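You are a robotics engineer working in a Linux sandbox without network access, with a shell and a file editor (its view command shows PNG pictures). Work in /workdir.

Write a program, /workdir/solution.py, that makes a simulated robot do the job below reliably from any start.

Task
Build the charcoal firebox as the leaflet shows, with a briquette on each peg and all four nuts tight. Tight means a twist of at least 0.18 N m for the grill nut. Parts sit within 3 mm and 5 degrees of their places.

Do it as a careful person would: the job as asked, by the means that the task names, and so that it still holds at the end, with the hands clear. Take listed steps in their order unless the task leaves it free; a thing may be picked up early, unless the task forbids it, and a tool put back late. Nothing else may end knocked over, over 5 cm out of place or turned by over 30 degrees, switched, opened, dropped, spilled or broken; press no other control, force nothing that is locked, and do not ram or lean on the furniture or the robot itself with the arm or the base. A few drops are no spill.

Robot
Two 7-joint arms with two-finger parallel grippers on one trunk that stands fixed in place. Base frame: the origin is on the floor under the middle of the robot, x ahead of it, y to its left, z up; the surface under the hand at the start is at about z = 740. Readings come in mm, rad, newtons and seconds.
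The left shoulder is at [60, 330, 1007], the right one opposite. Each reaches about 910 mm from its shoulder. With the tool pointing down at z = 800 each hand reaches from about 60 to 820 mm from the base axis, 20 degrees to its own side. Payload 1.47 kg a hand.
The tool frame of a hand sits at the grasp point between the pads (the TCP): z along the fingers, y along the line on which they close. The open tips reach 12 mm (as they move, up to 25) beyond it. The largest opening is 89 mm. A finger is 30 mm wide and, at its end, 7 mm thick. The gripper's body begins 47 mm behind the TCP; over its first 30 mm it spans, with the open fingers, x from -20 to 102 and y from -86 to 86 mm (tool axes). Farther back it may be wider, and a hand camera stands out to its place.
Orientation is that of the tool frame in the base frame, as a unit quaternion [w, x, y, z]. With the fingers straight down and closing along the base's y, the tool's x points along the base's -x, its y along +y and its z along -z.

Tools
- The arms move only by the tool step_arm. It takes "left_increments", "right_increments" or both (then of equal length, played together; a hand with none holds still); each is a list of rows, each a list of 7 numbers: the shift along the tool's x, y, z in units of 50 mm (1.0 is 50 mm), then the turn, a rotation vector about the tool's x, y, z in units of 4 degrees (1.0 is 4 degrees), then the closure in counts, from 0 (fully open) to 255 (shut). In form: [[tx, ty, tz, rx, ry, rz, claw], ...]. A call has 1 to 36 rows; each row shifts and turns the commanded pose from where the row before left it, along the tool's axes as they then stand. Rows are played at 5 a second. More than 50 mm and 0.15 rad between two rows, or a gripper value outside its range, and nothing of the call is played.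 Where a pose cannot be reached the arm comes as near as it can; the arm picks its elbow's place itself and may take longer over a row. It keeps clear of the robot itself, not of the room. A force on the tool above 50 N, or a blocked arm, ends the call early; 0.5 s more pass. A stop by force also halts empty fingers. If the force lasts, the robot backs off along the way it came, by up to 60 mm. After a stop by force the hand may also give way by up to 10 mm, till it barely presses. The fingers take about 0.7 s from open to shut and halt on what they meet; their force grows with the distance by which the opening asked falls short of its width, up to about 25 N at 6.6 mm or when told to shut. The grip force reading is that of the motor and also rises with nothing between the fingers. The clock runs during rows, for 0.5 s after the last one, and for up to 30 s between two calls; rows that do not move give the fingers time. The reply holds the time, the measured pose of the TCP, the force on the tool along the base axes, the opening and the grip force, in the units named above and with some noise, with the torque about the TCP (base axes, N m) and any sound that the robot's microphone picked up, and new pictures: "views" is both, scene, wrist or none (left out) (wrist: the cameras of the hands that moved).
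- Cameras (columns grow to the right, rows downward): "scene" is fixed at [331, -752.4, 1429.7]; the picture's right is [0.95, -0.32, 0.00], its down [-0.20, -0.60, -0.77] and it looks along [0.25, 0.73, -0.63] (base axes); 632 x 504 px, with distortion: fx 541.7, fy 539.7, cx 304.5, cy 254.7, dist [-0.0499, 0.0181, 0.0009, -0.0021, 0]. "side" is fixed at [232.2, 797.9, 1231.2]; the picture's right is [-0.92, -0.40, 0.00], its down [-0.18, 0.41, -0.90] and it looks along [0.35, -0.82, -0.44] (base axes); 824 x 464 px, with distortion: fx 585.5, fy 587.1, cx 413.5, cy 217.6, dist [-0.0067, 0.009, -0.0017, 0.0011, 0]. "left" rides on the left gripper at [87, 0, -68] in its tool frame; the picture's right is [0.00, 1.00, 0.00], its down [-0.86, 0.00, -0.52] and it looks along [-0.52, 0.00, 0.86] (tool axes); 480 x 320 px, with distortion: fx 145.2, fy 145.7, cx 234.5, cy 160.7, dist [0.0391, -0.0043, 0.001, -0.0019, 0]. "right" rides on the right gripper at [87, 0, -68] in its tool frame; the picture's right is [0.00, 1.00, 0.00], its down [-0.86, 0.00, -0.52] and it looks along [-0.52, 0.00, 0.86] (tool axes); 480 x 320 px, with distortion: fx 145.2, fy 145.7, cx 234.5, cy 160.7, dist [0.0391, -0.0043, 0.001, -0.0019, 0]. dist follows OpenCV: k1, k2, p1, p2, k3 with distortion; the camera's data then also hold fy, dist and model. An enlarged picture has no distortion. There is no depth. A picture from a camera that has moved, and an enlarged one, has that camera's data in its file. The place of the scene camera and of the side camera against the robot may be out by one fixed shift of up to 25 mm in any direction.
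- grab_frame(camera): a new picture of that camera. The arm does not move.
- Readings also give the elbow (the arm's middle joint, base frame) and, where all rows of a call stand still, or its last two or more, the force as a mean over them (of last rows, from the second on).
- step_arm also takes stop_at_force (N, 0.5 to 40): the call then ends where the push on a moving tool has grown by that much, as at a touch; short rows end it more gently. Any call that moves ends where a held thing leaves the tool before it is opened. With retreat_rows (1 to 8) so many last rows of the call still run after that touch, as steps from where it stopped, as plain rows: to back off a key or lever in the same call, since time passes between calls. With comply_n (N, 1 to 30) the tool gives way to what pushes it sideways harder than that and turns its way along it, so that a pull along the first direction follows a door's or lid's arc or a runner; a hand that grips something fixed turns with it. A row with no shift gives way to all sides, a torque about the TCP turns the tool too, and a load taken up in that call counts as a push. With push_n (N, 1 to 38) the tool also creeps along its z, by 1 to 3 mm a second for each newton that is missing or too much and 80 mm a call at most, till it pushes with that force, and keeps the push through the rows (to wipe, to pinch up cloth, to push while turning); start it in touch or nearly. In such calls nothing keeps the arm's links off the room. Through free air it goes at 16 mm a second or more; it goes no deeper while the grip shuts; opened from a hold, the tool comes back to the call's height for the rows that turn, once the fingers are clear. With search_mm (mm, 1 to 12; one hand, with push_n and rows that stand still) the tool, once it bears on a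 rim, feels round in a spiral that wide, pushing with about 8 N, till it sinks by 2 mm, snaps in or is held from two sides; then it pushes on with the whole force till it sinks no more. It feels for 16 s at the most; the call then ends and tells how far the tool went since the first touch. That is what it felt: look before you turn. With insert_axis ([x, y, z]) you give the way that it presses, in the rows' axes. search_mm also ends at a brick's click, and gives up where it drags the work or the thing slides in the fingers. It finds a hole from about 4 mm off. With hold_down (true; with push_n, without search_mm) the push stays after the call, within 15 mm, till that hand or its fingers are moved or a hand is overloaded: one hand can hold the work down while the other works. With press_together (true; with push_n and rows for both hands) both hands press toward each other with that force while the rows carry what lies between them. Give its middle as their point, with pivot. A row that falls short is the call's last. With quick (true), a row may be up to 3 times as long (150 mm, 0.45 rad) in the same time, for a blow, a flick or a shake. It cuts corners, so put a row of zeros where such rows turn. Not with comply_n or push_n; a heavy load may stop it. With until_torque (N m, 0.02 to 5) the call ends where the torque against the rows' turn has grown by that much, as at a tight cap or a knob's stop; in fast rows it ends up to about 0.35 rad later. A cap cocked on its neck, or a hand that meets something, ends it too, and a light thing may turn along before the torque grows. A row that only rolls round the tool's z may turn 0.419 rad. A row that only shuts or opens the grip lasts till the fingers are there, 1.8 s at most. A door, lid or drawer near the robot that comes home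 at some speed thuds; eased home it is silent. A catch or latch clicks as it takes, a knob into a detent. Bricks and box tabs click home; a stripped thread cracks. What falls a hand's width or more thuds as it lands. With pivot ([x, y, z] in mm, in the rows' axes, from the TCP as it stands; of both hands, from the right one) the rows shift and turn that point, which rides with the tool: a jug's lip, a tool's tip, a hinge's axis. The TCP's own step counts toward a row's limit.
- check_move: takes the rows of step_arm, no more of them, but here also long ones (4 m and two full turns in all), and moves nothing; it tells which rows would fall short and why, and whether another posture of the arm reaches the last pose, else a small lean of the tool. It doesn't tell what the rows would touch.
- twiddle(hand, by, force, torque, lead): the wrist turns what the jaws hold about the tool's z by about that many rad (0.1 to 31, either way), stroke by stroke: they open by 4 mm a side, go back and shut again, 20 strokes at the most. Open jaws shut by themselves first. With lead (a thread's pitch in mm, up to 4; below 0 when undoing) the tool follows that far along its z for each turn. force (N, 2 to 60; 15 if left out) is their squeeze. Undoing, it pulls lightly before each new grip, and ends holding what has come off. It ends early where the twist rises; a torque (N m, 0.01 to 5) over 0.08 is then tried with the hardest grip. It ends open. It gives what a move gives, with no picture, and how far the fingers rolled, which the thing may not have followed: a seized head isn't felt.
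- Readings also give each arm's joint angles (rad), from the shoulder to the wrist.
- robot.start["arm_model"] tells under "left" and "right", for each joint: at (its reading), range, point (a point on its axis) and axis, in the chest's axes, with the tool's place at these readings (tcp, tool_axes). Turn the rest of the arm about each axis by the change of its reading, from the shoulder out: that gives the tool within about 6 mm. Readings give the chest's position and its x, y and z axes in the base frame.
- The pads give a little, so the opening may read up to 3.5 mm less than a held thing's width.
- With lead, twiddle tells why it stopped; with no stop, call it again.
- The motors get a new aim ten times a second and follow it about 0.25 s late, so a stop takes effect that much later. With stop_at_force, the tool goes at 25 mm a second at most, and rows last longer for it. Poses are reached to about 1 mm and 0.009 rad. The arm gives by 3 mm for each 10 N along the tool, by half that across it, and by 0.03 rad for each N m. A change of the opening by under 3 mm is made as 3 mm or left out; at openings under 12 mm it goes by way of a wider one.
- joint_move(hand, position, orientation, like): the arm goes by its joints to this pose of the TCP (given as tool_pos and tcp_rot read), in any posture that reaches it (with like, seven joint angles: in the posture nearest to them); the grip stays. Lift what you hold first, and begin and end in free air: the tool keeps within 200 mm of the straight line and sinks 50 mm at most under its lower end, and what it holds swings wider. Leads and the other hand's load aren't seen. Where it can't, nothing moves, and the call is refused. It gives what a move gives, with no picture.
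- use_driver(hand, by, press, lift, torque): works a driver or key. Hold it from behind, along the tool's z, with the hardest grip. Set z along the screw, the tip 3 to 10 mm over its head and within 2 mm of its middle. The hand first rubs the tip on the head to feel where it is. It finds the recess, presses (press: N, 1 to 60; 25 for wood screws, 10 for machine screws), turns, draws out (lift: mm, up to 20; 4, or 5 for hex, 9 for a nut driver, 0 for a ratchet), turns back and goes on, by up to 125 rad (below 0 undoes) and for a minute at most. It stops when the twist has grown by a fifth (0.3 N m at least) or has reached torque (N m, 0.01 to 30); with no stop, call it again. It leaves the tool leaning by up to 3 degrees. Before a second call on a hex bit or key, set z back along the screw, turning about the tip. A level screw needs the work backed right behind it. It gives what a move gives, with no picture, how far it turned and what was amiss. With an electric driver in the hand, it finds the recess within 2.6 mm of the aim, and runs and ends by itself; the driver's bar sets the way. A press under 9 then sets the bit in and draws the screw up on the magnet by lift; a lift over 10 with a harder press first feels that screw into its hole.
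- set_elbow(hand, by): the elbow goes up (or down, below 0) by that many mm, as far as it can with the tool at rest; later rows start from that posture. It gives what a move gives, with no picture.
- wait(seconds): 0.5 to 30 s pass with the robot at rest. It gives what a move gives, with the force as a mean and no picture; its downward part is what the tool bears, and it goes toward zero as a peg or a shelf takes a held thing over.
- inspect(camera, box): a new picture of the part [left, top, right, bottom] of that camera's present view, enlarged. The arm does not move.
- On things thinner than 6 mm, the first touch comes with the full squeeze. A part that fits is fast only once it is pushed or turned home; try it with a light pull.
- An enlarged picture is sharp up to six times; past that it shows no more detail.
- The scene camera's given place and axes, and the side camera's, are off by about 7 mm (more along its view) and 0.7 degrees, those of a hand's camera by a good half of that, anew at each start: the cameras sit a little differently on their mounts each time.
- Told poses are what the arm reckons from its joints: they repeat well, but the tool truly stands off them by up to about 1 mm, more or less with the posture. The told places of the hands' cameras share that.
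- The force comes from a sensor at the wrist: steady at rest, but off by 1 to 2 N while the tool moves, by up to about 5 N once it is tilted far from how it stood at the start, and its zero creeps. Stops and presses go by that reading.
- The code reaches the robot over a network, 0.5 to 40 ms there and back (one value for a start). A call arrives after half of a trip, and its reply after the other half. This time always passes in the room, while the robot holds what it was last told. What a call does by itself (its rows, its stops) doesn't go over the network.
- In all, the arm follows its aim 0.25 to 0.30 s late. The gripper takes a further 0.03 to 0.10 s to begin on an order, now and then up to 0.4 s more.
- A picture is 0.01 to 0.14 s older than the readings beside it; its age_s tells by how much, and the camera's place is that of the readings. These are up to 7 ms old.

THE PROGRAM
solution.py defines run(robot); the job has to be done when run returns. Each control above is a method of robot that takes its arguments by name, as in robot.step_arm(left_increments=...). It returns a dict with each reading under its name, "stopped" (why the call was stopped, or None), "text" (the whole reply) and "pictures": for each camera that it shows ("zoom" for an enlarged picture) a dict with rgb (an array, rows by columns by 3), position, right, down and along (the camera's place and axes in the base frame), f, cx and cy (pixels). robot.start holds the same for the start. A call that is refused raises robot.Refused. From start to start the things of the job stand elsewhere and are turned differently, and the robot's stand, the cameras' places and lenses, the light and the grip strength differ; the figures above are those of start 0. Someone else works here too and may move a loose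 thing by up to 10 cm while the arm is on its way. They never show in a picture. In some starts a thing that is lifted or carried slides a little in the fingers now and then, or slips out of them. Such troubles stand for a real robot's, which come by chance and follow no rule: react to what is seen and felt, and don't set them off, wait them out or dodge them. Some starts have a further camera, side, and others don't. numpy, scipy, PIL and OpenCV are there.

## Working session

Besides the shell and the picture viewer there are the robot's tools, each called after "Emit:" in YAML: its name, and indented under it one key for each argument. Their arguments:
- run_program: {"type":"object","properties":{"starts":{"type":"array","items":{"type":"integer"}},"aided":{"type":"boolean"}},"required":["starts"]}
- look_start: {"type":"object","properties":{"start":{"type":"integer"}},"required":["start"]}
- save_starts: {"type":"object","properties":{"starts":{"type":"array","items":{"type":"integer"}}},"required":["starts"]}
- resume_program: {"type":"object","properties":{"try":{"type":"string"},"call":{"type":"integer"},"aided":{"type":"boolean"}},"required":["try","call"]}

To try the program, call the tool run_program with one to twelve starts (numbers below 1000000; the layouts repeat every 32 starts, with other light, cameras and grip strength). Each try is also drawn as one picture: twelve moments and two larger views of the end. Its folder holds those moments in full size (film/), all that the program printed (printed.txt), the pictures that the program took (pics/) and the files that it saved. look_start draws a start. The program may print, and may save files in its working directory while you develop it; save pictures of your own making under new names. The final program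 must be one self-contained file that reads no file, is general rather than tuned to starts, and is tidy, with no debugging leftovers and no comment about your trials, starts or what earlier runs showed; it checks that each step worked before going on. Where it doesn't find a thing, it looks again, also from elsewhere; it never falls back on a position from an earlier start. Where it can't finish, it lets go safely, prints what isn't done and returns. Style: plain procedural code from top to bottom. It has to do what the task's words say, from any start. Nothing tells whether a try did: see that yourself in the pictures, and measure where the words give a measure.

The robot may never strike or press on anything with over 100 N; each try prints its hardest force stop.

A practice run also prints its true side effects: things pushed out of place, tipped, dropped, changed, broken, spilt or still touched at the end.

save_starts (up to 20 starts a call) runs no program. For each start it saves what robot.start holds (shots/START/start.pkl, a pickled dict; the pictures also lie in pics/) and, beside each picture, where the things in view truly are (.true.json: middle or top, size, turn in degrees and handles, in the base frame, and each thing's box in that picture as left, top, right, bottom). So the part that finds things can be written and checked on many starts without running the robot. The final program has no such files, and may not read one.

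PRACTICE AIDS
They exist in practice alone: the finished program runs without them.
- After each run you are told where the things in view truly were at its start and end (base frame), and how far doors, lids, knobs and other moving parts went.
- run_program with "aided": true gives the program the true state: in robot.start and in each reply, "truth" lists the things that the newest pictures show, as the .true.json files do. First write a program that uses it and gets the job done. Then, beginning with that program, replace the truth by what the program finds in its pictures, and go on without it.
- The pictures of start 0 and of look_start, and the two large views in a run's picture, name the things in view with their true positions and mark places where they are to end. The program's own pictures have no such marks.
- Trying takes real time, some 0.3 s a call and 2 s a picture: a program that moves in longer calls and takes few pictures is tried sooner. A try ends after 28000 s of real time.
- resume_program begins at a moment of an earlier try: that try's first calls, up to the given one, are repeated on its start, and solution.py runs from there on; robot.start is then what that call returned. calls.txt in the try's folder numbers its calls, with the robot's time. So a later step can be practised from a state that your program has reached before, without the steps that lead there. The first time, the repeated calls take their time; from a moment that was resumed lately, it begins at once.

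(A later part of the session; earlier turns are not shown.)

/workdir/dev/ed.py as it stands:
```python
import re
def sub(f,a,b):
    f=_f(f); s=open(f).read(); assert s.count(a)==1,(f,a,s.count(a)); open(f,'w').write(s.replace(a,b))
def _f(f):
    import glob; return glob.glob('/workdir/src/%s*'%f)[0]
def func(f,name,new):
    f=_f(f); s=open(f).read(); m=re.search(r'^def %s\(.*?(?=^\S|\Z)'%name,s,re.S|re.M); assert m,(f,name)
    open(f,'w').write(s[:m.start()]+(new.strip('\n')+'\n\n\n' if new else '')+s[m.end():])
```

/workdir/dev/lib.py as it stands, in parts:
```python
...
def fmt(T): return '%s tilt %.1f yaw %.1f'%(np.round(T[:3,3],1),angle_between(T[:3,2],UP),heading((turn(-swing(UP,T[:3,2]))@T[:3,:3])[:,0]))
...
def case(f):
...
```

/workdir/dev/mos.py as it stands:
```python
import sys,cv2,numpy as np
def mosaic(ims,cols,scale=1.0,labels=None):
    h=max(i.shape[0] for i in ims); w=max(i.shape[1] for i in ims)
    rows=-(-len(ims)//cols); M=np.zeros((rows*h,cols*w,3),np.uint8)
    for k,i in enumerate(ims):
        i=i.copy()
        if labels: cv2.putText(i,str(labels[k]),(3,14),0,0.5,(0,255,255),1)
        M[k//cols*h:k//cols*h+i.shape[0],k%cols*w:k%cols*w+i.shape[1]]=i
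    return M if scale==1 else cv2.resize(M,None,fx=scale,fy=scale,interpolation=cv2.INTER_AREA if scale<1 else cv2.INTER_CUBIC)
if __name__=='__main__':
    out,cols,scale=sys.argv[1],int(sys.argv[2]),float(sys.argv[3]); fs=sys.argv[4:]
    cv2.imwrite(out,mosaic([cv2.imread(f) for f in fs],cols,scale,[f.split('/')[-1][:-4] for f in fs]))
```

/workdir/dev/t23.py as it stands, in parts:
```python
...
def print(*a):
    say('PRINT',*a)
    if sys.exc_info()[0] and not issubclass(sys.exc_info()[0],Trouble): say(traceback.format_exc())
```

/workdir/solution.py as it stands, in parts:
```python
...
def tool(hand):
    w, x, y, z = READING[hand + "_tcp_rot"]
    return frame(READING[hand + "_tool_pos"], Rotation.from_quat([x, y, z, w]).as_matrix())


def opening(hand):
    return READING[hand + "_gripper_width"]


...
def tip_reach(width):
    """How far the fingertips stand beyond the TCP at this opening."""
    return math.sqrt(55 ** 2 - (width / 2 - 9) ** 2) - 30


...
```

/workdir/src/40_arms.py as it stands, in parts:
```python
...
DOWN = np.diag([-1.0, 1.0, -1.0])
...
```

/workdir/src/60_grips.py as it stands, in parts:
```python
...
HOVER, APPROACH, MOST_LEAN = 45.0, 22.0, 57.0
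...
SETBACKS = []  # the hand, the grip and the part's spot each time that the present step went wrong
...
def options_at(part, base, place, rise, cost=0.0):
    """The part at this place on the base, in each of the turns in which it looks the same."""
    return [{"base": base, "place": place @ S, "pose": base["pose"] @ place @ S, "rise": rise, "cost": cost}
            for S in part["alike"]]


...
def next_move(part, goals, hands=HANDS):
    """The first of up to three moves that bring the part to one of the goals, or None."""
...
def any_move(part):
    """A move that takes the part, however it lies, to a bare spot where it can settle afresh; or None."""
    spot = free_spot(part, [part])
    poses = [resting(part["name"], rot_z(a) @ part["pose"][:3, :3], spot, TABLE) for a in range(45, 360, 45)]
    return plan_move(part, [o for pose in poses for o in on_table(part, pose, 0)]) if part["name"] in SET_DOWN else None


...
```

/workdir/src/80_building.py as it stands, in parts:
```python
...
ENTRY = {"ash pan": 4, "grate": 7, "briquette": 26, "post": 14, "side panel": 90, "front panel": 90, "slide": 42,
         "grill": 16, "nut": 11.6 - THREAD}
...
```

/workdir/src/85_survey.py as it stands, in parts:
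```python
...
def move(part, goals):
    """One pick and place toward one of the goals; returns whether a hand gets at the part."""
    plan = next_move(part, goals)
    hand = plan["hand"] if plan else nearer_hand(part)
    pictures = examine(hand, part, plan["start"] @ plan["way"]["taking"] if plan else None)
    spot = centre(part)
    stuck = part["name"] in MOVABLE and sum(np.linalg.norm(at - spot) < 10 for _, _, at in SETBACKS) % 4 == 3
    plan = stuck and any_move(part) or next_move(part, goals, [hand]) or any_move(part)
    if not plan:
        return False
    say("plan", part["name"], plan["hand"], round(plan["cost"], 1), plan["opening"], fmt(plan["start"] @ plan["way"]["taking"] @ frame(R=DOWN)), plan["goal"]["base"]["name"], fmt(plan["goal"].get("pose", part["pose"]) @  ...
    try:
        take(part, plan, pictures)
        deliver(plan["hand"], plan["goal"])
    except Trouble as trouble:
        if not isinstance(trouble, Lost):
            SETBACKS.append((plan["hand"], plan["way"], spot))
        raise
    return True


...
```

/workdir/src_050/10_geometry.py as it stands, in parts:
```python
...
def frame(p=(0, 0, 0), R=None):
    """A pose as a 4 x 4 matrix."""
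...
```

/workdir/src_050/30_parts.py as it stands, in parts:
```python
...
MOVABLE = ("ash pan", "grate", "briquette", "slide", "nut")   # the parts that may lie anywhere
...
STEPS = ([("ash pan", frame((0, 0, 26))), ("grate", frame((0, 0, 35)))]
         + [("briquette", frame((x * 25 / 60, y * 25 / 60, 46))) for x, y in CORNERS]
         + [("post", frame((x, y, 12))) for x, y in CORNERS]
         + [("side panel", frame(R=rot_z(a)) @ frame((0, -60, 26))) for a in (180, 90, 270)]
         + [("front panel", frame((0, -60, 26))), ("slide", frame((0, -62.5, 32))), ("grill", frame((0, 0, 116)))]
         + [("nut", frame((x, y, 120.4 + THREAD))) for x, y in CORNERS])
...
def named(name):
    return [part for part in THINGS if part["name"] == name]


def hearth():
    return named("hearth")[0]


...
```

```bash
cd /workdir; python - <<'E'
import sys; sys.path.insert(0,'dev')
from ed import *
sub('85','''    stuck = part["name"] in MOVABLE and sum(np.linalg.norm(at - spot) < 10 for _, _, at in SETBACKS) % 4 == 3
    plan = stuck and any_move(part) or next_move(part, goals, [hand]) or any_move(part)
''','''    failures_here = sum(np.linalg.norm(at - spot) < 10 for _, _, at in SETBACKS)
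    elsewhere = part["name"] in MOVABLE and failures_here % 4 == 3 and any_move(part)
    plan = elsewhere or next_move(part, goals, [hand]) or any_move(part)
''')
E
cat > /tmp/c.py <<'E'
import sys,time; sys.path.insert(0,'dev')
from lib import *
a=case('052_start131/case_0503*')
part=named('slide')[0]
place=[p for n,p in STEPS if n=='slide'][0]
goals=options_at(part,hearth(),place,ENTRY['slide']+APPROACH)
for f in (lambda: next_move(part,goals), lambda: any_move(part)):
    t=time.time(); plan=f(); print(round(time.time()-t,1),plan['hand'],round(plan['cost'],1),fmt(plan['start']@plan['way']['taking']@frame(R=DOWN)),plan['goal']['base']['name'])
E
python /tmp/c.py; (time python dev/s3.py) 2>&1 | tail -22 | cut -c1-200
```

```text
0.4 right 98.4 [350.3 285.2 769.1] tilt 0.0 yaw 179.8 table
0.0 left 24.9 [350.3 285.2 769.1] tilt 0.0 yaw 179.8 table
77 [2.  5.4 0.8 0.7 1.9 2.6 2.4] [] nuts [(747, 0), (747, 0), (747, 0), (746, 0)]
    hearth [674.6 122.6 740.3] tilt 0.1 yaw -82.2 pull [-149.59    0.      0.  ] ('left', '[-0.  96.6 33.1] tilt 16.0 yaw -90.0') [810]
     ['0.17', '0.17'] panel/post 0.44
78 [0.6 5.1 0.8 0.6 1.2 0.1 2.4] [] nuts [(747, 0), (747, 0), (747, 0), (746, 0)]
    hearth [662.4 -34.6 740.3] tilt 0.1 yaw -100.0 pull [-137.43    0.      0.  ] ('right', '[-0.  96.6 33.1] tilt 16.0 yaw -90.0') [854]
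     ['0.65', '0.58'] panel/post 0.54
80 [1.4 4.1 0.6 0.6 1.2 1.5 2.6] [] nuts [(747, 0), (746, 0), (754, 0), (746, 1)]
    hearth [663.5 -59.6 740.1] tilt 0.1 yaw -92.3 pull [-138.52    0.      0.  ] ('right', '[-0.  96.6 33.1] tilt 16.0 yaw -90.0') [818]
     ['0.3', '0.29'] panel/post 0.52
85 [0.5 4.2 0.8 2.9 1.6 2.2 1.9] [] nuts [(747, 0), (747, 2), (747, 0), (747, 1)]
    hearth [673.2 108.8 740.3] tilt 0.1 yaw -106.5 pull [-148.2    0.     0. ] ('left', '[-0.  96.6 33.1] tilt 16.0 yaw -90.0') [866]
     ['0.25', '0.3'] panel/post 0.48
86 [1.6 4.3 0.7 0.8 1.5 0.9 2.3] [] nuts [(746, 0), (749, 21), (755, 1)]
    hearth [710.  118.7 740.4] tilt 0.0 yaw -87.5 pull [-184.99    0.      0.  ] ('left', '[-0.  95.5 35.1] tilt 24.0 yaw -90.0') [862]
     ['0.29', '0.33'] panel/post 0.5
91 [0.5 4.2 0.6 0.5 1.  2.1 2.4] ['ash pan err 3.3 tilt 0/0'] nuts [(746, 0), (748, 15), (747, 0), (755, 0)]
    hearth [532.2 -46.  740.3] tilt 0.1 yaw -93.9 pull None None [810]
     ['0.33', '0.31'] panel/post 0.56

real	3m3.925s
user	3m25.764s
sys	0m0.304s
```

```bash
cd /workdir; python dev/strip.py; wc -l solution.py; grep -n "say(\|show(\|keep(" solution.py | head; cp -r src src_054; cp solution.py pics/solution_054.py; python -c "import ast;ast.parse(open('solution.py').read())"; sed -n 1,20p solution.py
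```

```text
unused top-level: []
check_grip UNDEFINED {'before'}
2417 lines; over 120: []
2417 solution.py
"""Builds the charcoal firebox in the leaflet's order. Lengths are in mm, angles in degrees.

Every part is found by fitting a model of its edges to pictures of the hand cameras, is measured
again in the fingers just before it goes in, and is looked at once more after it is let go.
"""
import contextlib
import itertools
import math

import cv2
import numpy as np
from scipy.linalg import block_diag
from scipy.spatial.transform import Rotation

# ---------------------------------------------------------------- geometry

UP = np.array([0.0, 0.0, 1.0])


def vec(*v):
```

```bash
cd /workdir; cat dev/strip.py; sed -n '/^def check_grip/,/^def glance/p' solution.py
```

```text
"""src (with its log lines) -> clean solution.py"""
import glob, re, ast, sys
s = ''.join(open(f).read() for f in sorted(glob.glob('/workdir/src/*.py')))
def sub(a, b):
    global s
    assert s.count(a) == 1, (s.count(a), a)
    s = s.replace(a, b)
sub('''        if max(gap(tool(hand), goal)) > 3:
''', '')
s = ''.join(l for l in s.splitlines(True) if not re.match(r'\s*(say|show|keep)\(', l))
sub('''    stopped = play({hand: line(hand, tool(hand), goal, step)}, stop_at_force=limit)
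    return bool(stopped)
''', '''    return bool(play({hand: line(hand, tool(hand), goal, step)}, stop_at_force=limit))
''')
sub('''    last = photo_of(hand, corners(part))
    before = part["pose"]
''', '''    last = photo_of(hand, corners(part))
''')
sub('''    before, pad = part["pose"], tool(hand) @ frame((0, 0, tip_reach(opening(hand)) - 10))
''', '')
sub('''    slip = inverse(pad) @ part["pose"] @ inverse(before) @ pad
''', '')
sub('''    before = base["pose"] = frame(''', '''    base["pose"] = frame(''')
sub('''    turned = [before @ frame(R=rot_z(a)) for a in (-1.5, 0, 1.5)]''', '''    turned = [base["pose"] @ frame(R=rot_z(a)) for a in (-1.5, 0, 1.5)]''')
sub('''    base["pose"], seen = whole["pose"], whole["support"]
''', '''    base["pose"] = whole["pose"]
''')
sub('''            reply = command("twiddle", hand=hand, by=1.2''', '''            command("twiddle", hand=hand, by=1.2''')
s = re.sub(r'\n{4,}', '\n\n\n', s).rstrip('\n') + '\n'
open(sys.argv[1] if len(sys.argv) > 1 else '/workdir/solution.py', 'w').write(s)

tree = ast.parse(s)
import builtins
top = set()
for n in tree.body:
    if isinstance(n, (ast.FunctionDef, ast.ClassDef)): top.add(n.name)
    elif isinstance(n, (ast.Import, ast.ImportFrom)): top |= {a.asname or a.name for a in n.names}
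    elif isinstance(n, ast.Assign): top |= {x.id for t in n.targets for x in ast.walk(t) if isinstance(x, ast.Name)}
loads = [x.id for x in ast.walk(tree) if isinstance(x, ast.Name) and isinstance(x.ctx, ast.Load)]
print('unused top-level:', sorted(top - set(loads) - {'run'}))
for f in [n for n in tree.body if isinstance(n, ast.FunctionDef)]:
    st = {x.id for x in ast.walk(f) if isinstance(x, ast.Name) and isinstance(x.ctx, ast.Store)}
    ar = {x.arg for x in ast.walk(f) if isinstance(x, ast.arg)} | {x.name for x in ast.walk(f) if isinstance(x, (ast.FunctionDef, ast.ExceptHandler)) and x is not f}
    ld = {x.id for x in ast.walk(f) if isinstance(x, ast.Name) and isinstance(x.ctx, ast.Load)}
    if (st | ar) - ld - {'_', None}: print(f.name, 'unused', (st | ar) - ld - {'_', None})
    if ld - st - ar - top - set(dir(builtins)): print(f.name, 'UNDEFINED', ld - st - ar - top - set(dir(builtins)))
    if (st | ar) & top: print(f.name, 'shadows', (st | ar) & top)
print(s.count('\n'), 'lines; over 120:', [(i + 1, len(l)) for i, l in enumerate(s.split('\n')) if len(l) > 120])
def check_grip(hand, pictures):
    """Measures how the part sits in the fingers; returns whether it is still turned about as it was."""
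    check_load(hand)
    part = HELD[hand]
    poses = swayed(hand, pictures, 42, 3, grid(1.5, 24, 0, 27), 1.5)
    refine(part, in_fingers(hand), poses, pictures, trust(hand, pictures))
    right_way_up(part, pictures, trust(hand, pictures))
    part["grip"] = inverse(tool(hand)) @ part["pose"]
    return gap(before, part["pose"])[1] < 25


def glance(hand):
```

```bash
cd /workdir; python - <<'E'
s=open('dev/strip.py').read()
a="""sub('''    before, pad = part["pose"], tool(hand) @ frame((0, 0, tip_reach(opening(hand)) - 10))
''', '')"""
assert a in s
s=s.replace(a,"""sub('''    before, pad = part["pose"], tool(hand) @ frame((0, 0, tip_reach(opening(hand)) - 10))
''', '''    before = part["pose"]
''')""")
open('dev/strip.py','w').write(s)
E
python dev/strip.py; cp solution.py pics/solution_054.py; sed -n '/^def check_grip/,/^def glance/p;/^def drag_clear/,/^def hand_over/p;/^def travel/,/^def direction/p' solution.py; python -c "
import runpy; runpy.run_path('solution.py'); print('loads')"
```

```text
unused top-level: []
2418 lines; over 120: []
def travel(goals, exactly=True):
    """Takes one hand or both to their goals through free air."""
    for afresh in (False, True):
        for hand in goals:
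            mend_posture(hand, afresh)
        paths = {hand: route(hand, goal) for hand, goal in goals.items()}
        for aside in sorted(HANDS, key=lambda hand: paths.get(hand, ()) is None):
            if None in paths.values():
                play({aside: route(aside, parking(aside)) or [tool(aside)]})
                paths = {hand: route(hand, goal) for hand, goal in goals.items()}
        if None in paths.values():
            raise Trouble("a hand has no free way")
        stopped = play(paths)
        if stopped != OUT_OF_REACH:
            break
    if stopped not in (None, OUT_OF_REACH):
        raise Trouble(f"a hand was stopped on its way ({stopped})")
    for hand, goal in goals.items():
        if exactly and max(gap(tool(hand), goal)) > 8:
            raise Trouble(f"the {hand} hand fell short of its goal")


def direction(azimuth, slant):
def check_grip(hand, pictures):
    """Measures how the part sits in the fingers; returns whether it is still turned about as it was."""
    check_load(hand)
    part = HELD[hand]
    before = part["pose"]
    poses = swayed(hand, pictures, 42, 3, grid(1.5, 24, 0, 27), 1.5)
    refine(part, in_fingers(hand), poses, pictures, trust(hand, pictures))
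    right_way_up(part, pictures, trust(hand, pictures))
    part["grip"] = inverse(tool(hand)) @ part["pose"]
    return gap(before, part["pose"])[1] < 25


def glance(hand):
def drag_clear(part):
    """Presses shut fingertips on a part that is hemmed in and slides it into the open."""
    plan = part["name"] not in RESCUES and plan_drag(part)
    if not plan:
        raise Trouble(f"no hand gets at the {part['name']}")
    hand, T, shift = plan
    make_room(hand, centre(part))
    shut(hand)
    come_down(hand, shifted(T, 25 * UP))
    if adjust(hand, shifted(T, 15 * UP), within=0.7) and feel(hand, shifted(T, -4 * UP), 1.0, 3):
        play({hand: [tool(hand)] * 4 + line(hand, tool(hand), shifted(tool(hand), shift), 4.0)},
             push_n=5.0, insert_axis=(-tool(hand)[2, :3]).tolist())
        part["pose"] = shifted(part["pose"], shift)
    back_off(hand, HOVER)


def hand_over(giver, goals):
loads
```

Emit:
run_program:
  starts: [156,157,158,159,160,161,162,163,164,165,166,167]

```text
start 156: the program ran to its end; ended at 1960 s after 847 calls; force stops 0; side effects: none; picture: runs/054_start156/film.png
truly, at the start (base frame, mm): cast iron hearth middle [696.0, -2.0, 755.0], turned -88.0 degrees; corner post middle [630.0, 155.0, 810.0], turned -90.0 degrees; corner post middle [692.0, 155.0, 810.0], turned -90.0 degrees; corner post middle [754.0, 155.0, 810.0], turned -90.0 degrees; corner post middle [816.0, 155.0, 810.0], turned -90.0 degrees; side panel middle [722.0, 305.0, 792.0], turned -90.0 degrees; side panel middle [770.0, 305.0, 792.0], turned -90.0 degrees; side panel middle [817.0, 305.0, 792.0], turned -90.0 degrees; front panel middle [671.0, 305.0, 792.0], turned -90.0 degrees; draft slide middle [641.0, 456.0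, 744.0], turned -25.0 degrees; ash pan middle [587.0, -155.0, 756.0], turned -90.0 degrees; fire grate middle [529.0, -280.0, 763.0], turned 119.0 degrees; hex briquette middle [652.0, -367.0, 768.0], turned 82.0 degrees; hex briquette middle [868.0, -305.0, 756.0], turned -63.0 degrees; hex briquette middle [772.0, -363.0, 768.0], turned 143.0 degrees; hex briquette middle [747.0, -427.0, 760.0], turned -53.0 degrees
truly, at the end (base frame, mm): cast iron hearth middle [541.0, -8.0, 755.0], turned -88.0 degrees; corner post middle [603.0, -66.0, 812.0], turned -91.0 degrees; corner post middle [599.0, 54.0, 812.0], turned -91.0 degrees; corner post middle [483.0, -70.0, 812.0], turned 179.0 degrees; corner post middle [479.0, 49.0, 812.0], turned -92.0 degrees; side panel middle [600.0, -7.0, 810.0], turned -87.0 degrees; side panel middle [543.0, -68.0, 810.0], turned 2.0 degrees; side panel middle [539.0, 51.0, 810.0], turned 2.0 degrees; front panel middle [478.0, -10.0, 810.0], turned -88.0 degrees; draft slide middle [470.0, -11.0, 797.0], turned -88.0 degrees; ash pan middle [541.0, -8.0, 774.0], turned -88.0 degrees; fire grate middle [541.0, -8.0, 793.0], turned -178.0 degrees; hex briquette middle [566.0, -32.0, 806.0], turned 92.0 degrees; hex briquette middle [514.0, 17.0, 806.0], turned 152.0 degrees; hex briquette middle [517.0, -33.0, 806.0], turned 153.0 degrees; hex briquette middle [565.0, 19.0, 806.0], turned 32.0 degrees
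The firebox is built and its four nuts are tight.

start 157: the program ran to its end; ended at 1944 s after 855 calls; force stops 0; side effects: none; picture: runs/054_start157/film.png
truly, at the start (base frame, mm): cast iron hearth middle [613.0, 69.0, 755.0], turned -94.0 degrees; corner post middle [580.0, 205.0, 810.0], turned -90.0 degrees; corner post middle [642.0, 205.0, 810.0], turned -90.0 degrees; corner post middle [704.0, 205.0, 810.0], turned -90.0 degrees; corner post middle [766.0, 205.0, 810.0], turned -90.0 degrees; side panel middle [671.0, 355.0, 792.0], turned -90.0 degrees; side panel middle [719.0, 355.0, 792.0], turned -90.0 degrees; side panel middle [767.0, 355.0, 792.0], turned -90.0 degrees; front panel middle [621.0, 355.0, 792.0], turned -90.0 degrees; draft slide middle [450.0, 335.0, 744.0], turned -108.0 degrees; ash pan middle [520.0, -86.0, 756.0], turned 74.0 degrees; fire grate middle [522.0, -234.0, 766.0], turned 152.0 degrees; hex briquette middle [705.0, -275.0, 768.0], turned 109.0 degrees; hex briquette middle [607.0, -363.0, 765.0], turned -74.0 degrees; hex briquette middle [641.0, -257.0, 768.0], turned 74.0 degrees; hex briquette middle [818.0, -348.0, 756.0], turned -96.0 degrees
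truly, at the end (base frame, mm): cast iron hearth middle [558.0, 73.0, 755.0], turned -93.0 degrees; corner post middle [614.0, 10.0, 812.0], turned -96.0 degrees; corner post middle [621.0, 130.0, 812.0], turned -97.0 degrees; corner post middle [495.0, 16.0, 812.0], turned -96.0 degrees; corner post middle [501.0, 136.0, 812.0], turned -97.0 degrees; side panel middle [618.0, 70.0, 810.0], turned 87.0 degrees; side panel middle [555.0, 13.0, 810.0], turned 177.0 degrees; side panel middle [561.0, 133.0, 810.0], turned 177.0 degrees; front panel middle [495.0, 76.0, 810.0], turned -92.0 degrees; draft slide middle [487.0, 76.0, 797.0], turned -92.0 degrees; ash pan middle [558.0, 73.0, 774.0], turned 87.0 degrees; fire grate middle [558.0, 73.0, 793.0], turned 177.0 degrees; hex briquette middle [530.0, 49.0, 806.0], turned 87.0 degrees; hex briquette middle [580.0, 47.0, 806.0], turned -34.0 degrees; hex briquette middle [584.0, 96.0, 806.0], turned 146.0 degrees; hex briquette middle [533.0, 100.0, 806.0], turned 27.0 degrees
Looking again, as the briquette slipped out of the fingers.
Looking again, as the nut is not where it was.
The firebox is built and its four nuts are tight.

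start 158: the program ran to its end; ended at 1880 s after 793 calls; force stops 0; side effects: none; picture: runs/054_start158/film.png
truly, at the start (base frame, mm): cast iron hearth middle [542.0, 74.0, 755.0], turned 169.0 degrees; corner post middle [580.0, 205.0, 810.0], turned -90.0 degrees; corner post middle [642.0, 205.0, 810.0], turned -90.0 degrees; corner post middle [704.0, 205.0, 810.0], turned -90.0 degrees; corner post middle [766.0, 205.0, 810.0], turned -90.0 degrees; side panel middle [671.0, 355.0, 792.0], turned -90.0 degrees; side panel middle [719.0, 355.0, 792.0], turned -90.0 degrees; side panel middle [767.0, 355.0, 792.0], turned -90.0 degrees; front panel middle [621.0, 355.0, 792.0], turned -90.0 degrees; draft slide middle [422.0, 435.0, 744.0], turned -36.0 degrees; ash pan middle [480.0, -95.0, 756.0], turned -91.0 degrees; fire grate middle [533.0, -234.0, 766.0], turned -179.0 degrees; hex briquette middle [490.0, -377.0, 760.0], turned -79.0 degrees; hex briquette middle [580.0, -313.0, 768.0], turned -88.0 degrees; hex briquette middle [693.0, -315.0, 768.0], turned -23.0 degrees; hex briquette middle [755.0, -281.0, 768.0], turned 48.0 degrees
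truly, at the end (base frame, mm): cast iron hearth middle [542.0, 74.0, 755.0], turned 169.0 degrees; corner post middle [590.0, 4.0, 812.0], turned -104.0 degrees; corner post middle [612.0, 122.0, 812.0], turned -105.0 degrees; corner post middle [472.0, 27.0, 812.0], turned -105.0 degrees; corner post middle [494.0, 145.0, 812.0], turned -105.0 degrees; side panel middle [601.0, 62.0, 810.0], turned 80.0 degrees; side panel middle [531.0, 15.0, 810.0], turned 170.0 degrees; side panel middle [553.0, 133.0, 810.0], turned 170.0 degrees; front panel middle [481.0, 86.0, 810.0], turned -101.0 degrees; draft slide middle [472.0, 87.0, 797.0], turned -101.0 degrees; ash pan middle [542.0, 74.0, 774.0], turned -101.0 degrees; fire grate middle [542.0, 75.0, 793.0], turned 169.0 degrees; hex briquette middle [562.0, 45.0, 806.0], turned -42.0 degrees; hex briquette middle [572.0, 95.0, 806.0], turned -42.0 degrees; hex briquette middle [514.0, 56.0, 806.0], turned -41.0 degrees; hex briquette middle [522.0, 103.0, 806.0], turned 139.0 degrees
Trying again, as the fingers missed the nut.
Looking again, as the nut is not where it was.
Looking again, as the nut is not where it was.
The firebox is built and its four nuts are tight.

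start 159: the program ran to its end; ended at 1929 s after 817 calls; force stops 0; side effects: none; picture: runs/054_start159/film.png
truly, at the start (base frame, mm): cast iron hearth middle [502.0, 40.0, 755.0], turned -87.0 degrees; corner post middle [580.0, 205.0, 810.0], turned -90.0 degrees; corner post middle [642.0, 205.0, 810.0], turned -90.0 degrees; corner post middle [704.0, 205.0, 810.0], turned -90.0 degrees; corner post middle [766.0, 205.0, 810.0], turned -90.0 degrees; side panel middle [672.0, 355.0, 792.0], turned -90.0 degrees; side panel middle [720.0, 355.0, 792.0], turned -90.0 degrees; side panel middle [768.0, 355.0, 792.0], turned -90.0 degrees; front panel middle [621.0, 355.0, 792.0], turned -90.0 degrees; draft slide middle [569.0, 483.0, 744.0], turned 178.0 degrees; ash pan middle [537.0, -105.0, 756.0], turned -90.0 degrees; fire grate middle [537.0, -226.0, 766.0], turned -90.0 degrees; hex briquette middle [799.0, -354.0, 764.0], turned -113.0 degrees; hex briquette middle [629.0, -258.0, 768.0], turned -6.0 degrees; hex briquette middle [561.0, -378.0, 760.0], turned 180.0 degrees; hex briquette middle [803.0, -259.0, 760.0], turned 115.0 degrees
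truly, at the end (base frame, mm): cast iron hearth middle [502.0, 40.0, 755.0], turned -87.0 degrees; corner post middle [565.0, -17.0, 812.0], turned -90.0 degrees; corner post middle [559.0, 102.0, 812.0], turned -90.0 degrees; corner post middle [445.0, -24.0, 812.0], turned 179.0 degrees; corner post middle [439.0, 96.0, 812.0], turned -91.0 degrees; side panel middle [562.0, 42.0, 810.0], turned 93.0 degrees; side panel middle [505.0, -20.0, 810.0], turned -176.0 degrees; side panel middle [499.0, 99.0, 810.0], turned -177.0 degrees; front panel middle [439.0, 36.0, 810.0], turned -87.0 degrees; draft slide middle [431.0, 36.0, 797.0], turned -87.0 degrees; ash pan middle [502.0, 40.0, 774.0], turned -87.0 degrees; fire grate middle [502.0, 40.0, 793.0], turned -87.0 degrees; hex briquette middle [479.0, 14.0, 806.0], turned -89.0 degrees; hex briquette middle [526.0, 66.0, 806.0], turned 32.0 degrees; hex briquette middle [529.0, 15.0, 806.0], turned -88.0 degrees; hex briquette middle [475.0, 63.0, 806.0], turned 153.0 degrees
The firebox is built and its four nuts are tight.

start 160: the program ran to its end; ended at 1921 s after 841 calls; force stops 0; side effects: none; picture: runs/054_start160/film.png
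truly, at the start (base frame, mm): cast iron hearth middle [638.0, 14.0, 755.0], turned 178.0 degrees; corner post middle [580.0, 155.0, 810.0], turned -90.0 degrees; corner post middle [642.0, 155.0, 810.0], turned -90.0 degrees; corner post middle [704.0, 155.0, 810.0], turned -90.0 degrees; corner post middle [766.0, 155.0, 810.0], turned -90.0 degrees; side panel middle [672.0, 305.0, 792.0], turned -90.0 degrees; side panel middle [720.0, 305.0, 792.0], turned -90.0 degrees; side panel middle [767.0, 305.0, 792.0], turned -90.0 degrees; front panel middle [621.0, 305.0, 792.0], turned -90.0 degrees; draft slide middle [417.0, 290.0, 744.0], turned 28.0 degrees; ash pan middle [501.0, -136.0, 756.0], turned -84.0 degrees; fire grate middle [539.0, -289.0, 766.0], turned -94.0 degrees; hex briquette middle [483.0, -385.0, 768.0], turned 53.0 degrees; hex briquette middle [590.0, -388.0, 768.0], turned -94.0 degrees; hex briquette middle [735.0, -402.0, 768.0], turned 142.0 degrees; hex briquette middle [629.0, -326.0, 768.0], turned 108.0 degrees
truly, at the end (base frame, mm): cast iron hearth middle [545.0, 19.0, 755.0], turned 179.0 degrees; corner post middle [605.0, -42.0, 812.0], turned -94.0 degrees; corner post middle [606.0, 78.0, 812.0], turned -94.0 degrees; corner post middle [484.0, -41.0, 812.0], turned -94.0 degrees; corner post middle [486.0, 79.0, 812.0], turned -95.0 degrees; side panel middle [605.0, 18.0, 810.0], turned -90.0 degrees; side panel middle [544.0, -41.0, 810.0], turned 0.0 degrees; side panel middle [546.0, 79.0, 810.0], turned 0.0 degrees; front panel middle [482.0, 19.0, 810.0], turned -90.0 degrees; draft slide middle [474.0, 20.0, 797.0], turned -90.0 degrees; ash pan middle [546.0, 19.0, 774.0], turned -90.0 degrees; fire grate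 middle [546.0, 19.0, 793.0], turned -90.0 degrees; hex briquette middle [570.0, -6.0, 806.0], turned 148.0 degrees; hex briquette middle [570.0, 45.0, 806.0], turned -31.0 degrees; hex briquette middle [521.0, 45.0, 806.0], turned 149.0 degrees; hex briquette middle [520.0, -6.0, 806.0], turned 89.0 degrees
The firebox is built and its four nuts are tight.

start 161: the program ran to its end; ended at 1963 s after 880 calls; force stops 0; side effects: none; picture: runs/054_start161/film.png
truly, at the start (base frame, mm): cast iron hearth middle [592.0, 101.0, 755.0], turned -100.0 degrees; corner post middle [580.0, 255.0, 810.0], turned -90.0 degrees; corner post middle [642.0, 255.0, 810.0], turned -90.0 degrees; corner post middle [704.0, 255.0, 810.0], turned -90.0 degrees; corner post middle [766.0, 255.0, 810.0], turned -90.0 degrees; side panel middle [671.0, 405.0, 792.0], turned -90.0 degrees; side panel middle [719.0, 405.0, 792.0], turned -90.0 degrees; side panel middle [767.0, 405.0, 792.0], turned -90.0 degrees; front panel middle [621.0, 405.0, 792.0], turned -90.0 degrees; draft slide middle [505.0, 329.0, 752.0], turned 28.0 degrees; ash pan middle [521.0, -54.0, 756.0], turned -90.0 degrees; fire grate middle [521.0, -175.0, 766.0], turned -90.0 degrees; hex briquette middle [555.0, -326.0, 760.0], turned 151.0 degrees; hex briquette middle [714.0, -326.0, 760.0], turned 37.0 degrees; hex briquette middle [783.0, -185.0, 764.0], turned -7.0 degrees; hex briquette middle [803.0, -302.0, 760.0], turned 116.0 degrees
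truly, at the end (base frame, mm): cast iron hearth middle [534.0, 108.0, 755.0], turned -100.0 degrees; corner post middle [583.0, 39.0, 812.0], turned -103.0 degrees; corner post middle [604.0, 157.0, 812.0], turned -103.0 degrees; corner post middle [465.0, 59.0, 812.0], turned -102.0 degrees; corner post middle [486.0, 178.0, 812.0], turned -104.0 degrees; side panel middle [593.0, 97.0, 810.0], turned 80.0 degrees; side panel middle [524.0, 49.0, 810.0], turned 171.0 degrees; side panel middle [545.0, 168.0, 810.0], turned 171.0 degrees; front panel middle [472.0, 118.0, 810.0], turned -100.0 degrees; draft slide middle [464.0, 120.0, 797.0], turned -100.0 degrees; ash pan middle [535.0, 108.0, 774.0], turned -100.0 degrees; fire grate middle [535.0, 108.0, 793.0], turned -100.0 degrees; hex briquette middle [554.0, 80.0, 806.0], turned -161.0 degrees; hex briquette middle [563.0, 129.0, 806.0], turned 80.0 degrees; hex briquette middle [506.0, 89.0, 806.0], turned -40.0 degrees; hex briquette middle [515.0, 138.0, 806.0], turned 139.0 degrees
Looking again, as the briquette is not under the hand.
Looking again, as the nut slipped out of the fingers.
The firebox is built and its four nuts are tight.

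start 162: the program ran to its end; ended at 2028 s after 872 calls; force stops 0; side effects: none; picture: runs/054_start162/film.png
truly, at the start (base frame, mm): cast iron hearth middle [646.0, 56.0, 755.0], turned 93.0 degrees; corner post middle [582.0, 211.0, 810.0], turned -88.0 degrees; corner post middle [644.0, 213.0, 810.0], turned -88.0 degrees; corner post middle [706.0, 215.0, 810.0], turned -88.0 degrees; corner post middle [768.0, 217.0, 810.0], turned -88.0 degrees; side panel middle [669.0, 364.0, 792.0], turned -88.0 degrees; side panel middle [717.0, 366.0, 792.0], turned -88.0 degrees; side panel middle [765.0, 367.0, 792.0], turned -88.0 degrees; front panel middle [618.0, 362.0, 792.0], turned -88.0 degrees; draft slide middle [604.0, 473.0, 747.0], turned -147.0 degrees; ash pan middle [476.0, -81.0, 756.0], turned -39.0 degrees; fire grate middle [532.0, -224.0, 766.0], turned -88.0 degrees; hex briquette middle [610.0, -315.0, 768.0], turned 24.0 degrees; hex briquette middle [649.0, -243.0, 768.0], turned 81.0 degrees; hex briquette middle [529.0, -303.0, 768.0], turned -97.0 degrees; hex briquette middle [765.0, -296.0, 768.0], turned -177.0 degrees
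truly, at the end (base frame, mm): cast iron hearth middle [532.0, 55.0, 755.0], turned 94.0 degrees; corner post middle [596.0, 0.0, 812.0], turned -89.0 degrees; corner post middle [587.0, 120.0, 812.0], turned -89.0 degrees; corner post middle [476.0, -9.0, 812.0], turned -89.0 degrees; corner post middle [467.0, 110.0, 812.0], turned -90.0 degrees; side panel middle [591.0, 59.0, 810.0], turned 94.0 degrees; side panel middle [536.0, -5.0, 810.0], turned -175.0 degrees; side panel middle [527.0, 115.0, 810.0], turned -175.0 degrees; front panel middle [469.0, 50.0, 810.0], turned -85.0 degrees; draft slide middle [461.0, 49.0, 797.0], turned -85.0 degrees; ash pan middle [532.0, 55.0, 774.0], turned 5.0 degrees; fire grate middle [533.0, 56.0, 793.0], turned -85.0 degrees; hex briquette middle [555.0, 83.0, 806.0], turned 94.0 degrees; hex briquette middle [509.0, 28.0, 806.0], turned 94.0 degrees; hex briquette middle [559.0, 32.0, 806.0], turned -27.0 degrees; hex briquette middle [506.0, 79.0, 806.0], turned -146.0 degrees
The firebox is built and its four nuts are tight.

start 163: the program ran to its end; ended at 1619 s after 969 calls; force stops 1, the hardest at 50 N; side effects: none; picture: runs/054_start163/film.png
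truly, at the start (base frame, mm): cast iron hearth middle [626.0, 120.0, 755.0], turned -83.0 degrees; corner post middle [580.0, 255.0, 810.0], turned -90.0 degrees; corner post middle [642.0, 255.0, 810.0], turned -90.0 degrees; corner post middle [704.0, 255.0, 810.0], turned -90.0 degrees; corner post middle [766.0, 255.0, 810.0], turned -90.0 degrees; side panel middle [671.0, 405.0, 792.0], turned -90.0 degrees; side panel middle [719.0, 405.0, 792.0], turned -90.0 degrees; side panel middle [767.0, 405.0, 792.0], turned -90.0 degrees; front panel middle [621.0, 405.0, 792.0], turned -90.0 degrees; draft slide middle [540.0, 350.0, 752.0], turned -65.0 degrees; ash pan middle [520.0, -41.0, 756.0], turned 173.0 degrees; fire grate middle [476.0, -178.0, 763.0], turned 150.0 degrees; hex briquette middle [576.0, -200.0, 768.0], turned 89.0 degrees; hex briquette middle [653.0, -238.0, 768.0], turned 34.0 degrees; hex briquette middle [699.0, -310.0, 764.0], turned 178.0 degrees; hex briquette middle [735.0, -211.0, 768.0], turned -67.0 degrees
truly, at the end (base frame, mm): cast iron hearth middle [533.0, 87.0, 755.0], turned -78.0 degrees; corner post middle [605.0, 40.0, 812.0], turned -79.0 degrees; corner post middle [581.0, 158.0, 812.0], turned -78.0 degrees; corner post middle [487.0, 17.0, 812.0], turned -169.0 degrees; corner post middle [463.0, 134.0, 812.0], turned -78.0 degrees; side panel middle [593.0, 99.0, 810.0], turned 101.0 degrees; side panel middle [546.0, 29.0, 810.0], turned -169.0 degrees; side panel middle [522.0, 146.0, 810.0], turned -168.0 degrees; front panel middle [472.0, 75.0, 810.0], turned -79.0 degrees; draft slide middle [464.0, 73.0, 797.0], turned -79.0 degrees; ash pan middle [534.0, 87.0, 774.0], turned -168.0 degrees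; fire grate middle [534.0, 87.0, 793.0], turned -168.0 degrees; hex briquette middle [563.0, 68.0, 806.0], turned 101.0 degrees; hex briquette middle [554.0, 117.0, 806.0], turned 101.0 degrees; hex briquette middle [514.0, 59.0, 806.0], turned -138.0 degrees; hex briquette middle [505.0, 107.0, 806.0], turned -19.0 degrees
Looking again, as the grill is not where it was.
Looking again, as the grill is not where it was.
Looking again, as the grill is not where it was.
Not done: grill, nut, nut, nut, nut.

start 164: the program ran to its end; ended at 2685 s after 992 calls; force stops 0; side effects: none; picture: runs/054_start164/film.png
truly, at the start (base frame, mm): cast iron hearth middle [594.0, -30.0, 755.0], turned -94.0 degrees; corner post middle [580.0, 105.0, 810.0], turned -90.0 degrees; corner post middle [642.0, 105.0, 810.0], turned -90.0 degrees; corner post middle [704.0, 105.0, 810.0], turned -90.0 degrees; corner post middle [766.0, 105.0, 810.0], turned -90.0 degrees; side panel middle [672.0, 255.0, 792.0], turned -90.0 degrees; side panel middle [720.0, 255.0, 792.0], turned -90.0 degrees; side panel middle [768.0, 255.0, 792.0], turned -90.0 degrees; front panel middle [621.0, 255.0, 792.0], turned -90.0 degrees; draft slide middle [545.0, 206.0, 752.0], turned 79.0 degrees; ash pan middle [483.0, -190.0, 756.0], turned -8.0 degrees; fire grate middle [525.0, -318.0, 766.0], turned -87.0 degrees; hex briquette middle [654.0, -345.0, 768.0], turned -27.0 degrees; hex briquette middle [606.0, -467.0, 756.0], turned 170.0 degrees; hex briquette middle [782.0, -474.0, 760.0], turned 0.0 degrees; hex briquette middle [737.0, -376.0, 768.0], turned -147.0 degrees
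truly, at the end (base frame, mm): cast iron hearth middle [559.0, -30.0, 755.0], turned -95.0 degrees; corner post middle [613.0, -95.0, 812.0], turned -99.0 degrees; corner post middle [625.0, 24.0, 812.0], turned -99.0 degrees; corner post middle [494.0, -84.0, 812.0], turned -99.0 degrees; corner post middle [505.0, 35.0, 812.0], turned 175.0 degrees; side panel middle [619.0, -36.0, 810.0], turned -95.0 degrees; side panel middle [554.0, -90.0, 810.0], turned -4.0 degrees; side panel middle [565.0, 30.0, 810.0], turned -6.0 degrees; front panel middle [497.0, -24.0, 810.0], turned -95.0 degrees; draft slide middle [489.0, -23.0, 797.0], turned -95.0 degrees; ash pan middle [560.0, -30.0, 774.0], turned -5.0 degrees; fire grate middle [560.0, -30.0, 793.0], turned -5.0 degrees; hex briquette middle [588.0, -7.0, 806.0], turned 24.0 degrees; hex briquette middle [582.0, -57.0, 806.0], turned 25.0 degrees; hex briquette middle [537.0, -2.0, 806.0], turned 84.0 degrees; hex briquette middle [533.0, -52.0, 806.0], turned -155.0 degrees
Trying again, as a nut is not tight yet.
Looking again, as the nut slipped out of the fingers.
Looking again, as the nut is not where it was.
Looking again, as the nut is not where it was.
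Looking again, as the nut is not where it was.
Looking again, as the nut is not where it was.
Looking again, as the nut is not where it was.
Not done: nut.

start 165: the program ran to its end; ended at 2198 s after 977 calls; force stops 0; side effects: none; picture: runs/054_start165/film.png
truly, at the start (base frame, mm): cast iron hearth middle [627.0, 71.0, 755.0], turned -86.0 degrees; corner post middle [572.0, 201.0, 810.0], turned -91.0 degrees; corner post middle [634.0, 199.0, 810.0], turned -91.0 degrees; corner post middle [696.0, 198.0, 810.0], turned -91.0 degrees; corner post middle [758.0, 197.0, 810.0], turned -91.0 degrees; side panel middle [667.0, 349.0, 792.0], turned -91.0 degrees; side panel middle [715.0, 348.0, 792.0], turned -91.0 degrees; side panel middle [763.0, 346.0, 792.0], turned -91.0 degrees; front panel middle [617.0, 350.0, 792.0], turned -91.0 degrees; draft slide middle [487.0, 471.0, 744.0], turned -13.0 degrees; ash pan middle [541.0, -94.0, 756.0], turned 34.0 degrees; fire grate middle [549.0, -223.0, 766.0], turned -91.0 degrees; hex briquette middle [527.0, -318.0, 768.0], turned -91.0 degrees; hex briquette middle [657.0, -294.0, 768.0], turned 79.0 degrees; hex briquette middle [706.0, -359.0, 765.0], turned 154.0 degrees; hex briquette middle [756.0, -280.0, 768.0], turned 23.0 degrees
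truly, at the end (base frame, mm): cast iron hearth middle [544.0, 71.0, 755.0], turned -85.0 degrees; corner post middle [609.0, 17.0, 812.0], turned -89.0 degrees; corner post middle [598.0, 136.0, 812.0], turned -89.0 degrees; corner post middle [490.0, 6.0, 812.0], turned -89.0 degrees; corner post middle [479.0, 125.0, 812.0], turned -88.0 degrees; side panel middle [604.0, 76.0, 810.0], turned 96.0 degrees; side panel middle [550.0, 11.0, 810.0], turned 6.0 degrees; side panel middle [539.0, 130.0, 810.0], turned -174.0 degrees; front panel middle [482.0, 65.0, 810.0], turned -84.0 degrees; draft slide middle [473.0, 64.0, 797.0], turned -84.0 degrees; ash pan middle [545.0, 71.0, 774.0], turned 5.0 degrees; fire grate middle [545.0, 71.0, 793.0], turned -85.0 degrees; hex briquette middle [573.0, 49.0, 806.0], turned -24.0 degrees; hex briquette middle [566.0, 99.0, 806.0], turned 155.0 degrees; hex briquette middle [521.0, 44.0, 806.0], turned 155.0 degrees; hex briquette middle [518.0, 95.0, 806.0], turned 34.0 degrees
Looking again, as the grate slipped out of the fingers.
Looking again, as the grate slipped out of the fingers.
Looking again, as the briquette slipped out of the fingers.
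Looking again, as the side panel slipped out of the fingers.
Trying again, as the slide has turned in the fingers.
Looking again, as the slide slipped out of the fingers.
Looking again, as the nut slipped out of the fingers.
The firebox is built and its four nuts are tight.

start 166: the program ran to its end; ended at 2348 s after 1123 calls; force stops 0; side effects: none; picture: runs/054_start166/film.png
truly, at the start (base frame, mm): cast iron hearth middle [581.0, 64.0, 755.0], turned -80.0 degrees; corner post middle [580.0, 205.0, 810.0], turned -90.0 degrees; corner post middle [642.0, 205.0, 810.0], turned -90.0 degrees; corner post middle [704.0, 205.0, 810.0], turned -90.0 degrees; corner post middle [766.0, 205.0, 810.0], turned -90.0 degrees; side panel middle [672.0, 355.0, 792.0], turned -90.0 degrees; side panel middle [720.0, 355.0, 792.0], turned -90.0 degrees; side panel middle [768.0, 355.0, 792.0], turned -90.0 degrees; front panel middle [621.0, 355.0, 792.0], turned -90.0 degrees; draft slide middle [485.0, 482.0, 744.0], turned -104.0 degrees; ash pan middle [499.0, -89.0, 756.0], turned 93.0 degrees; fire grate middle [537.0, -226.0, 766.0], turned -90.0 degrees; hex briquette middle [493.0, -376.0, 760.0], turned 78.0 degrees; hex briquette middle [555.0, -317.0, 768.0], turned 36.0 degrees; hex briquette middle [667.0, -363.0, 764.0], turned 0.0 degrees; hex briquette middle [682.0, -254.0, 768.0], turned -114.0 degrees
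truly, at the end (base frame, mm): cast iron hearth middle [533.0, 60.0, 755.0], turned -80.0 degrees; corner post middle [603.0, 11.0, 812.0], turned -84.0 degrees; corner post middle [582.0, 130.0, 812.0], turned -83.0 degrees; corner post middle [485.0, -10.0, 812.0], turned -173.0 degrees; corner post middle [464.0, 108.0, 812.0], turned -84.0 degrees; side panel middle [592.0, 70.0, 810.0], turned 101.0 degrees; side panel middle [544.0, 1.0, 810.0], turned -169.0 degrees; side panel middle [522.0, 119.0, 810.0], turned -169.0 degrees; front panel middle [472.0, 49.0, 810.0], turned -79.0 degrees; draft slide middle [464.0, 47.0, 797.0], turned -79.0 degrees; ash pan middle [533.0, 60.0, 774.0], turned 100.0 degrees; fire grate middle [533.0, 60.0, 793.0], turned -80.0 degrees; hex briquette middle [563.0, 40.0, 806.0], turned 99.0 degrees; hex briquette middle [554.0, 88.0, 806.0], turned 159.0 degrees; hex briquette middle [514.0, 31.0, 806.0], turned 41.0 degrees; hex briquette middle [505.0, 81.0, 806.0], turned -139.0 degrees
Looking again, as the briquette slipped out of the fingers.
Looking again, as the front panel slipped out of the fingers.
Looking again, as the front panel slipped out of the fingers.
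Looking again, as the front panel slipped out of the fingers.
Trying again, as the left hand fell short of its goal.
Trying again, as the left hand fell short of its goal.
Trying again, as the left hand fell short of its goal.
Trying again, as the left hand fell short of its goal.
The firebox is built and its four nuts are tight.

start 167: the program ran to its end; ended at 2148 s after 1289 calls; force stops 0; side effects: none; picture: runs/054_start167/film.png
truly, at the start (base frame, mm): cast iron hearth middle [683.0, -27.0, 755.0], turned -167.0 degrees; corner post middle [630.0, 105.0, 810.0], turned -90.0 degrees; corner post middle [692.0, 105.0, 810.0], turned -90.0 degrees; corner post middle [754.0, 105.0, 810.0], turned -90.0 degrees; corner post middle [816.0, 105.0, 810.0], turned -90.0 degrees; side panel middle [722.0, 255.0, 792.0], turned -90.0 degrees; side panel middle [770.0, 255.0, 792.0], turned -90.0 degrees; side panel middle [818.0, 255.0, 792.0], turned -90.0 degrees; front panel middle [671.0, 255.0, 792.0], turned -90.0 degrees; draft slide middle [613.0, 286.0, 757.0], turned -98.0 degrees; ash pan middle [587.0, -205.0, 756.0], turned -90.0 degrees; fire grate middle [544.0, -320.0, 763.0], turned 179.0 degrees; hex briquette middle [582.0, -435.0, 768.0], turned 2.0 degrees; hex briquette middle [766.0, -364.0, 768.0], turned 30.0 degrees; hex briquette middle [754.0, -433.0, 768.0], turned 147.0 degrees; hex briquette middle [822.0, -467.0, 763.0], turned -138.0 degrees
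truly, at the end (base frame, mm): cast iron hearth middle [564.0, -48.0, 755.0], turned -165.0 degrees; corner post middle [638.0, -91.0, 812.0], turned -76.0 degrees; corner post middle [607.0, 26.0, 812.0], turned -76.0 degrees; corner post middle [521.0, -121.0, 812.0], turned -165.0 degrees; corner post middle [491.0, -5.0, 812.0], turned -165.0 degrees; side panel middle [622.0, -33.0, 810.0], turned -75.0 degrees; side panel middle [579.0, -106.0, 810.0], turned 15.0 degrees; side panel middle [549.0, 11.0, 810.0], turned 15.0 degrees; front panel middle [504.0, -64.0, 810.0], turned -75.0 degrees; draft slide middle [175.0, 134.0, 50.0], turned -5.0 degrees; ash pan middle [564.0, -48.0, 774.0], turned -76.0 degrees; fire grate middle [564.0, -47.0, 793.0], turned -165.0 degrees; hex briquette middle [595.0, -65.0, 806.0], turned 45.0 degrees; hex briquette middle [546.0, -78.0, 806.0], turned 45.0 degrees; hex briquette middle [581.0, -16.0, 806.0], turned -135.0 degrees; hex briquette middle [534.0, -29.0, 806.0], turned -135.0 degrees
Looking again, as the briquette is not under the hand.
Looking again, as the slide slipped out of the fingers.
Not done: slide, grill, nut, nut, nut, nut.
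```

```bash
cd /workdir; cat dev/pp.py; sed -n 560,720p runs/054_start163/calls.txt | awk '{printf "%s:%s:%s ", $1,$2,substr($4,1,4)}' | fold -w 220; ls runs/054_start163/film
```

```text
import sys,cv2,glob,numpy as np
sys.path.insert(0,'/workdir/dev')
from mos import mosaic
run=sys.argv[1]; ims=[]
for n in sys.argv[2:]:
    f=glob.glob('/workdir/runs/%s/pics/%03d_*.png'%(run,int(n)))
    if not f: print('none',n); continue
    im=(255*(cv2.imread(f[0])/255.)**.6).astype(np.uint8); cv2.putText(im,n,(3,16),0,0.6,(0,255,255),2); ims.append(im)
cv2.imwrite('/workdir/pics/a.png',mosaic(ims,3))
560:821.8:step 561:821.8:insp 562:821.8:insp 563:831.8:step 564:831.8:insp 565:836.3:step 566:836.3:insp 567:841.1:step 568:844.5:step 569:846.5:join 570:848.9:step 571:850.4:step 572:850.4:insp 573:851.5:step 574:852.3:
step 575:854.0:step 576:855.4:step 577:857.0:step 578:859.2:step 579:860.1:step 580:860.1:insp 581:863.5:step 582:864.8:step 583:867.1:set_ 584:869.6:step 585:869.6:insp 586:869.6:insp 587:871.7:step 588:872.4:step 589:8
74.8:step 590:875.7:step 591:877.6:step 592:879.0:step 593:880.1:step 594:880.2:insp 595:880.2:insp 596:884.9:step 597:886.3:step 598:886.3:insp 599:891.3:step 600:891.3:insp 601:894.4:step 602:898.1:step 603:899.3:join 
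604:902.3:step 605:903.8:step 606:903.8:insp 607:905.6:step 608:906.4:step 609:908.3:step 610:909.5:step 611:910.6:step 612:912.8:step 613:913.7:step 614:913.7:insp 615:917.3:step 616:918.6:step 617:921.7:step 618:921.7:
insp 619:921.8:insp 620:924.8:step 621:925.6:step 622:926.3:step 623:927.0:step 624:927.8:step 625:930.1:step 626:932.3:step 627:934.0:step 628:935.0:step 629:936.1:step 630:936.1:insp 631:936.1:insp 632:941.5:step 633:9
41.5:insp 634:943.8:step 635:943.8:insp 636:945.2:step 637:946.7:step 638:948.3:step 639:948.3:insp 640:949.6:step 641:950.3:step 642:952.3:step 643:953.6:step 644:955.4:step 645:957.6:step 646:958.5:step 647:958.5:insp 
648:962.1:step 649:964.9:step 650:966.2:step 651:970.6:step 652:970.6:insp 653:970.6:insp 654:974.5:step 655:975.3:step 656:976.0:step 657:978.3:step 658:979.3:step 659:981.2:step 660:982.2:step 661:983.3:step 662:983.3:
insp 663:983.3:insp 664:989.3:step 665:991.2:step 666:991.2:insp 667:999.4:step 668:1001.3:step 669:1001.3:insp 670:1007.5:step 671:1007.5:insp 672:1010.0:step 673:1010.0:insp 674:1013.3:step 675:1013.3:insp 676:1014.4:s
et_ 677:1015.7:step 678:1015.7:insp 679:1017.2:step 680:1017.2:insp 681:1024.5:step 682:1024.5:insp 683:1024.5:insp 684:1026.7:step 685:1026.7:insp 686:1026.7:insp 687:1028.8:step 688:1028.8:insp 689:1028.8:insp 690:1030
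.9:step 691:1030.9:insp 692:1031.0:insp 693:1054.9:step 694:1054.9:insp 695:1054.9:insp 696:1055.9:set_ 697:1058.6:step 698:1058.6:insp 699:1058.7:insp 700:1059.5:set_ 701:1061.8:step 702:1061.8:insp 703:1061.8:insp 704:
1064.8:step 705:1064.8:insp 706:1064.8:insp 707:1088.9:step 708:1088.9:insp 709:1088.9:insp 710:1091.0:step 711:1091.0:insp 712:1091.0:insp 713:1091.9:set_ 714:1094.2:step 715:1094.2:insp 716:1094.2:insp 717:1095.2:set_ 
718:1097.4:step 719:1097.4:insp 720:1097.4:insp 00_0s.png
01_71s.png
02_104s.png
03_170s.png
04_269s.png
05_373s.png
06_570s.png
07_743s.png
08_925s.png
09_1153s.png
10_1350s.png
11_1619s.png
```

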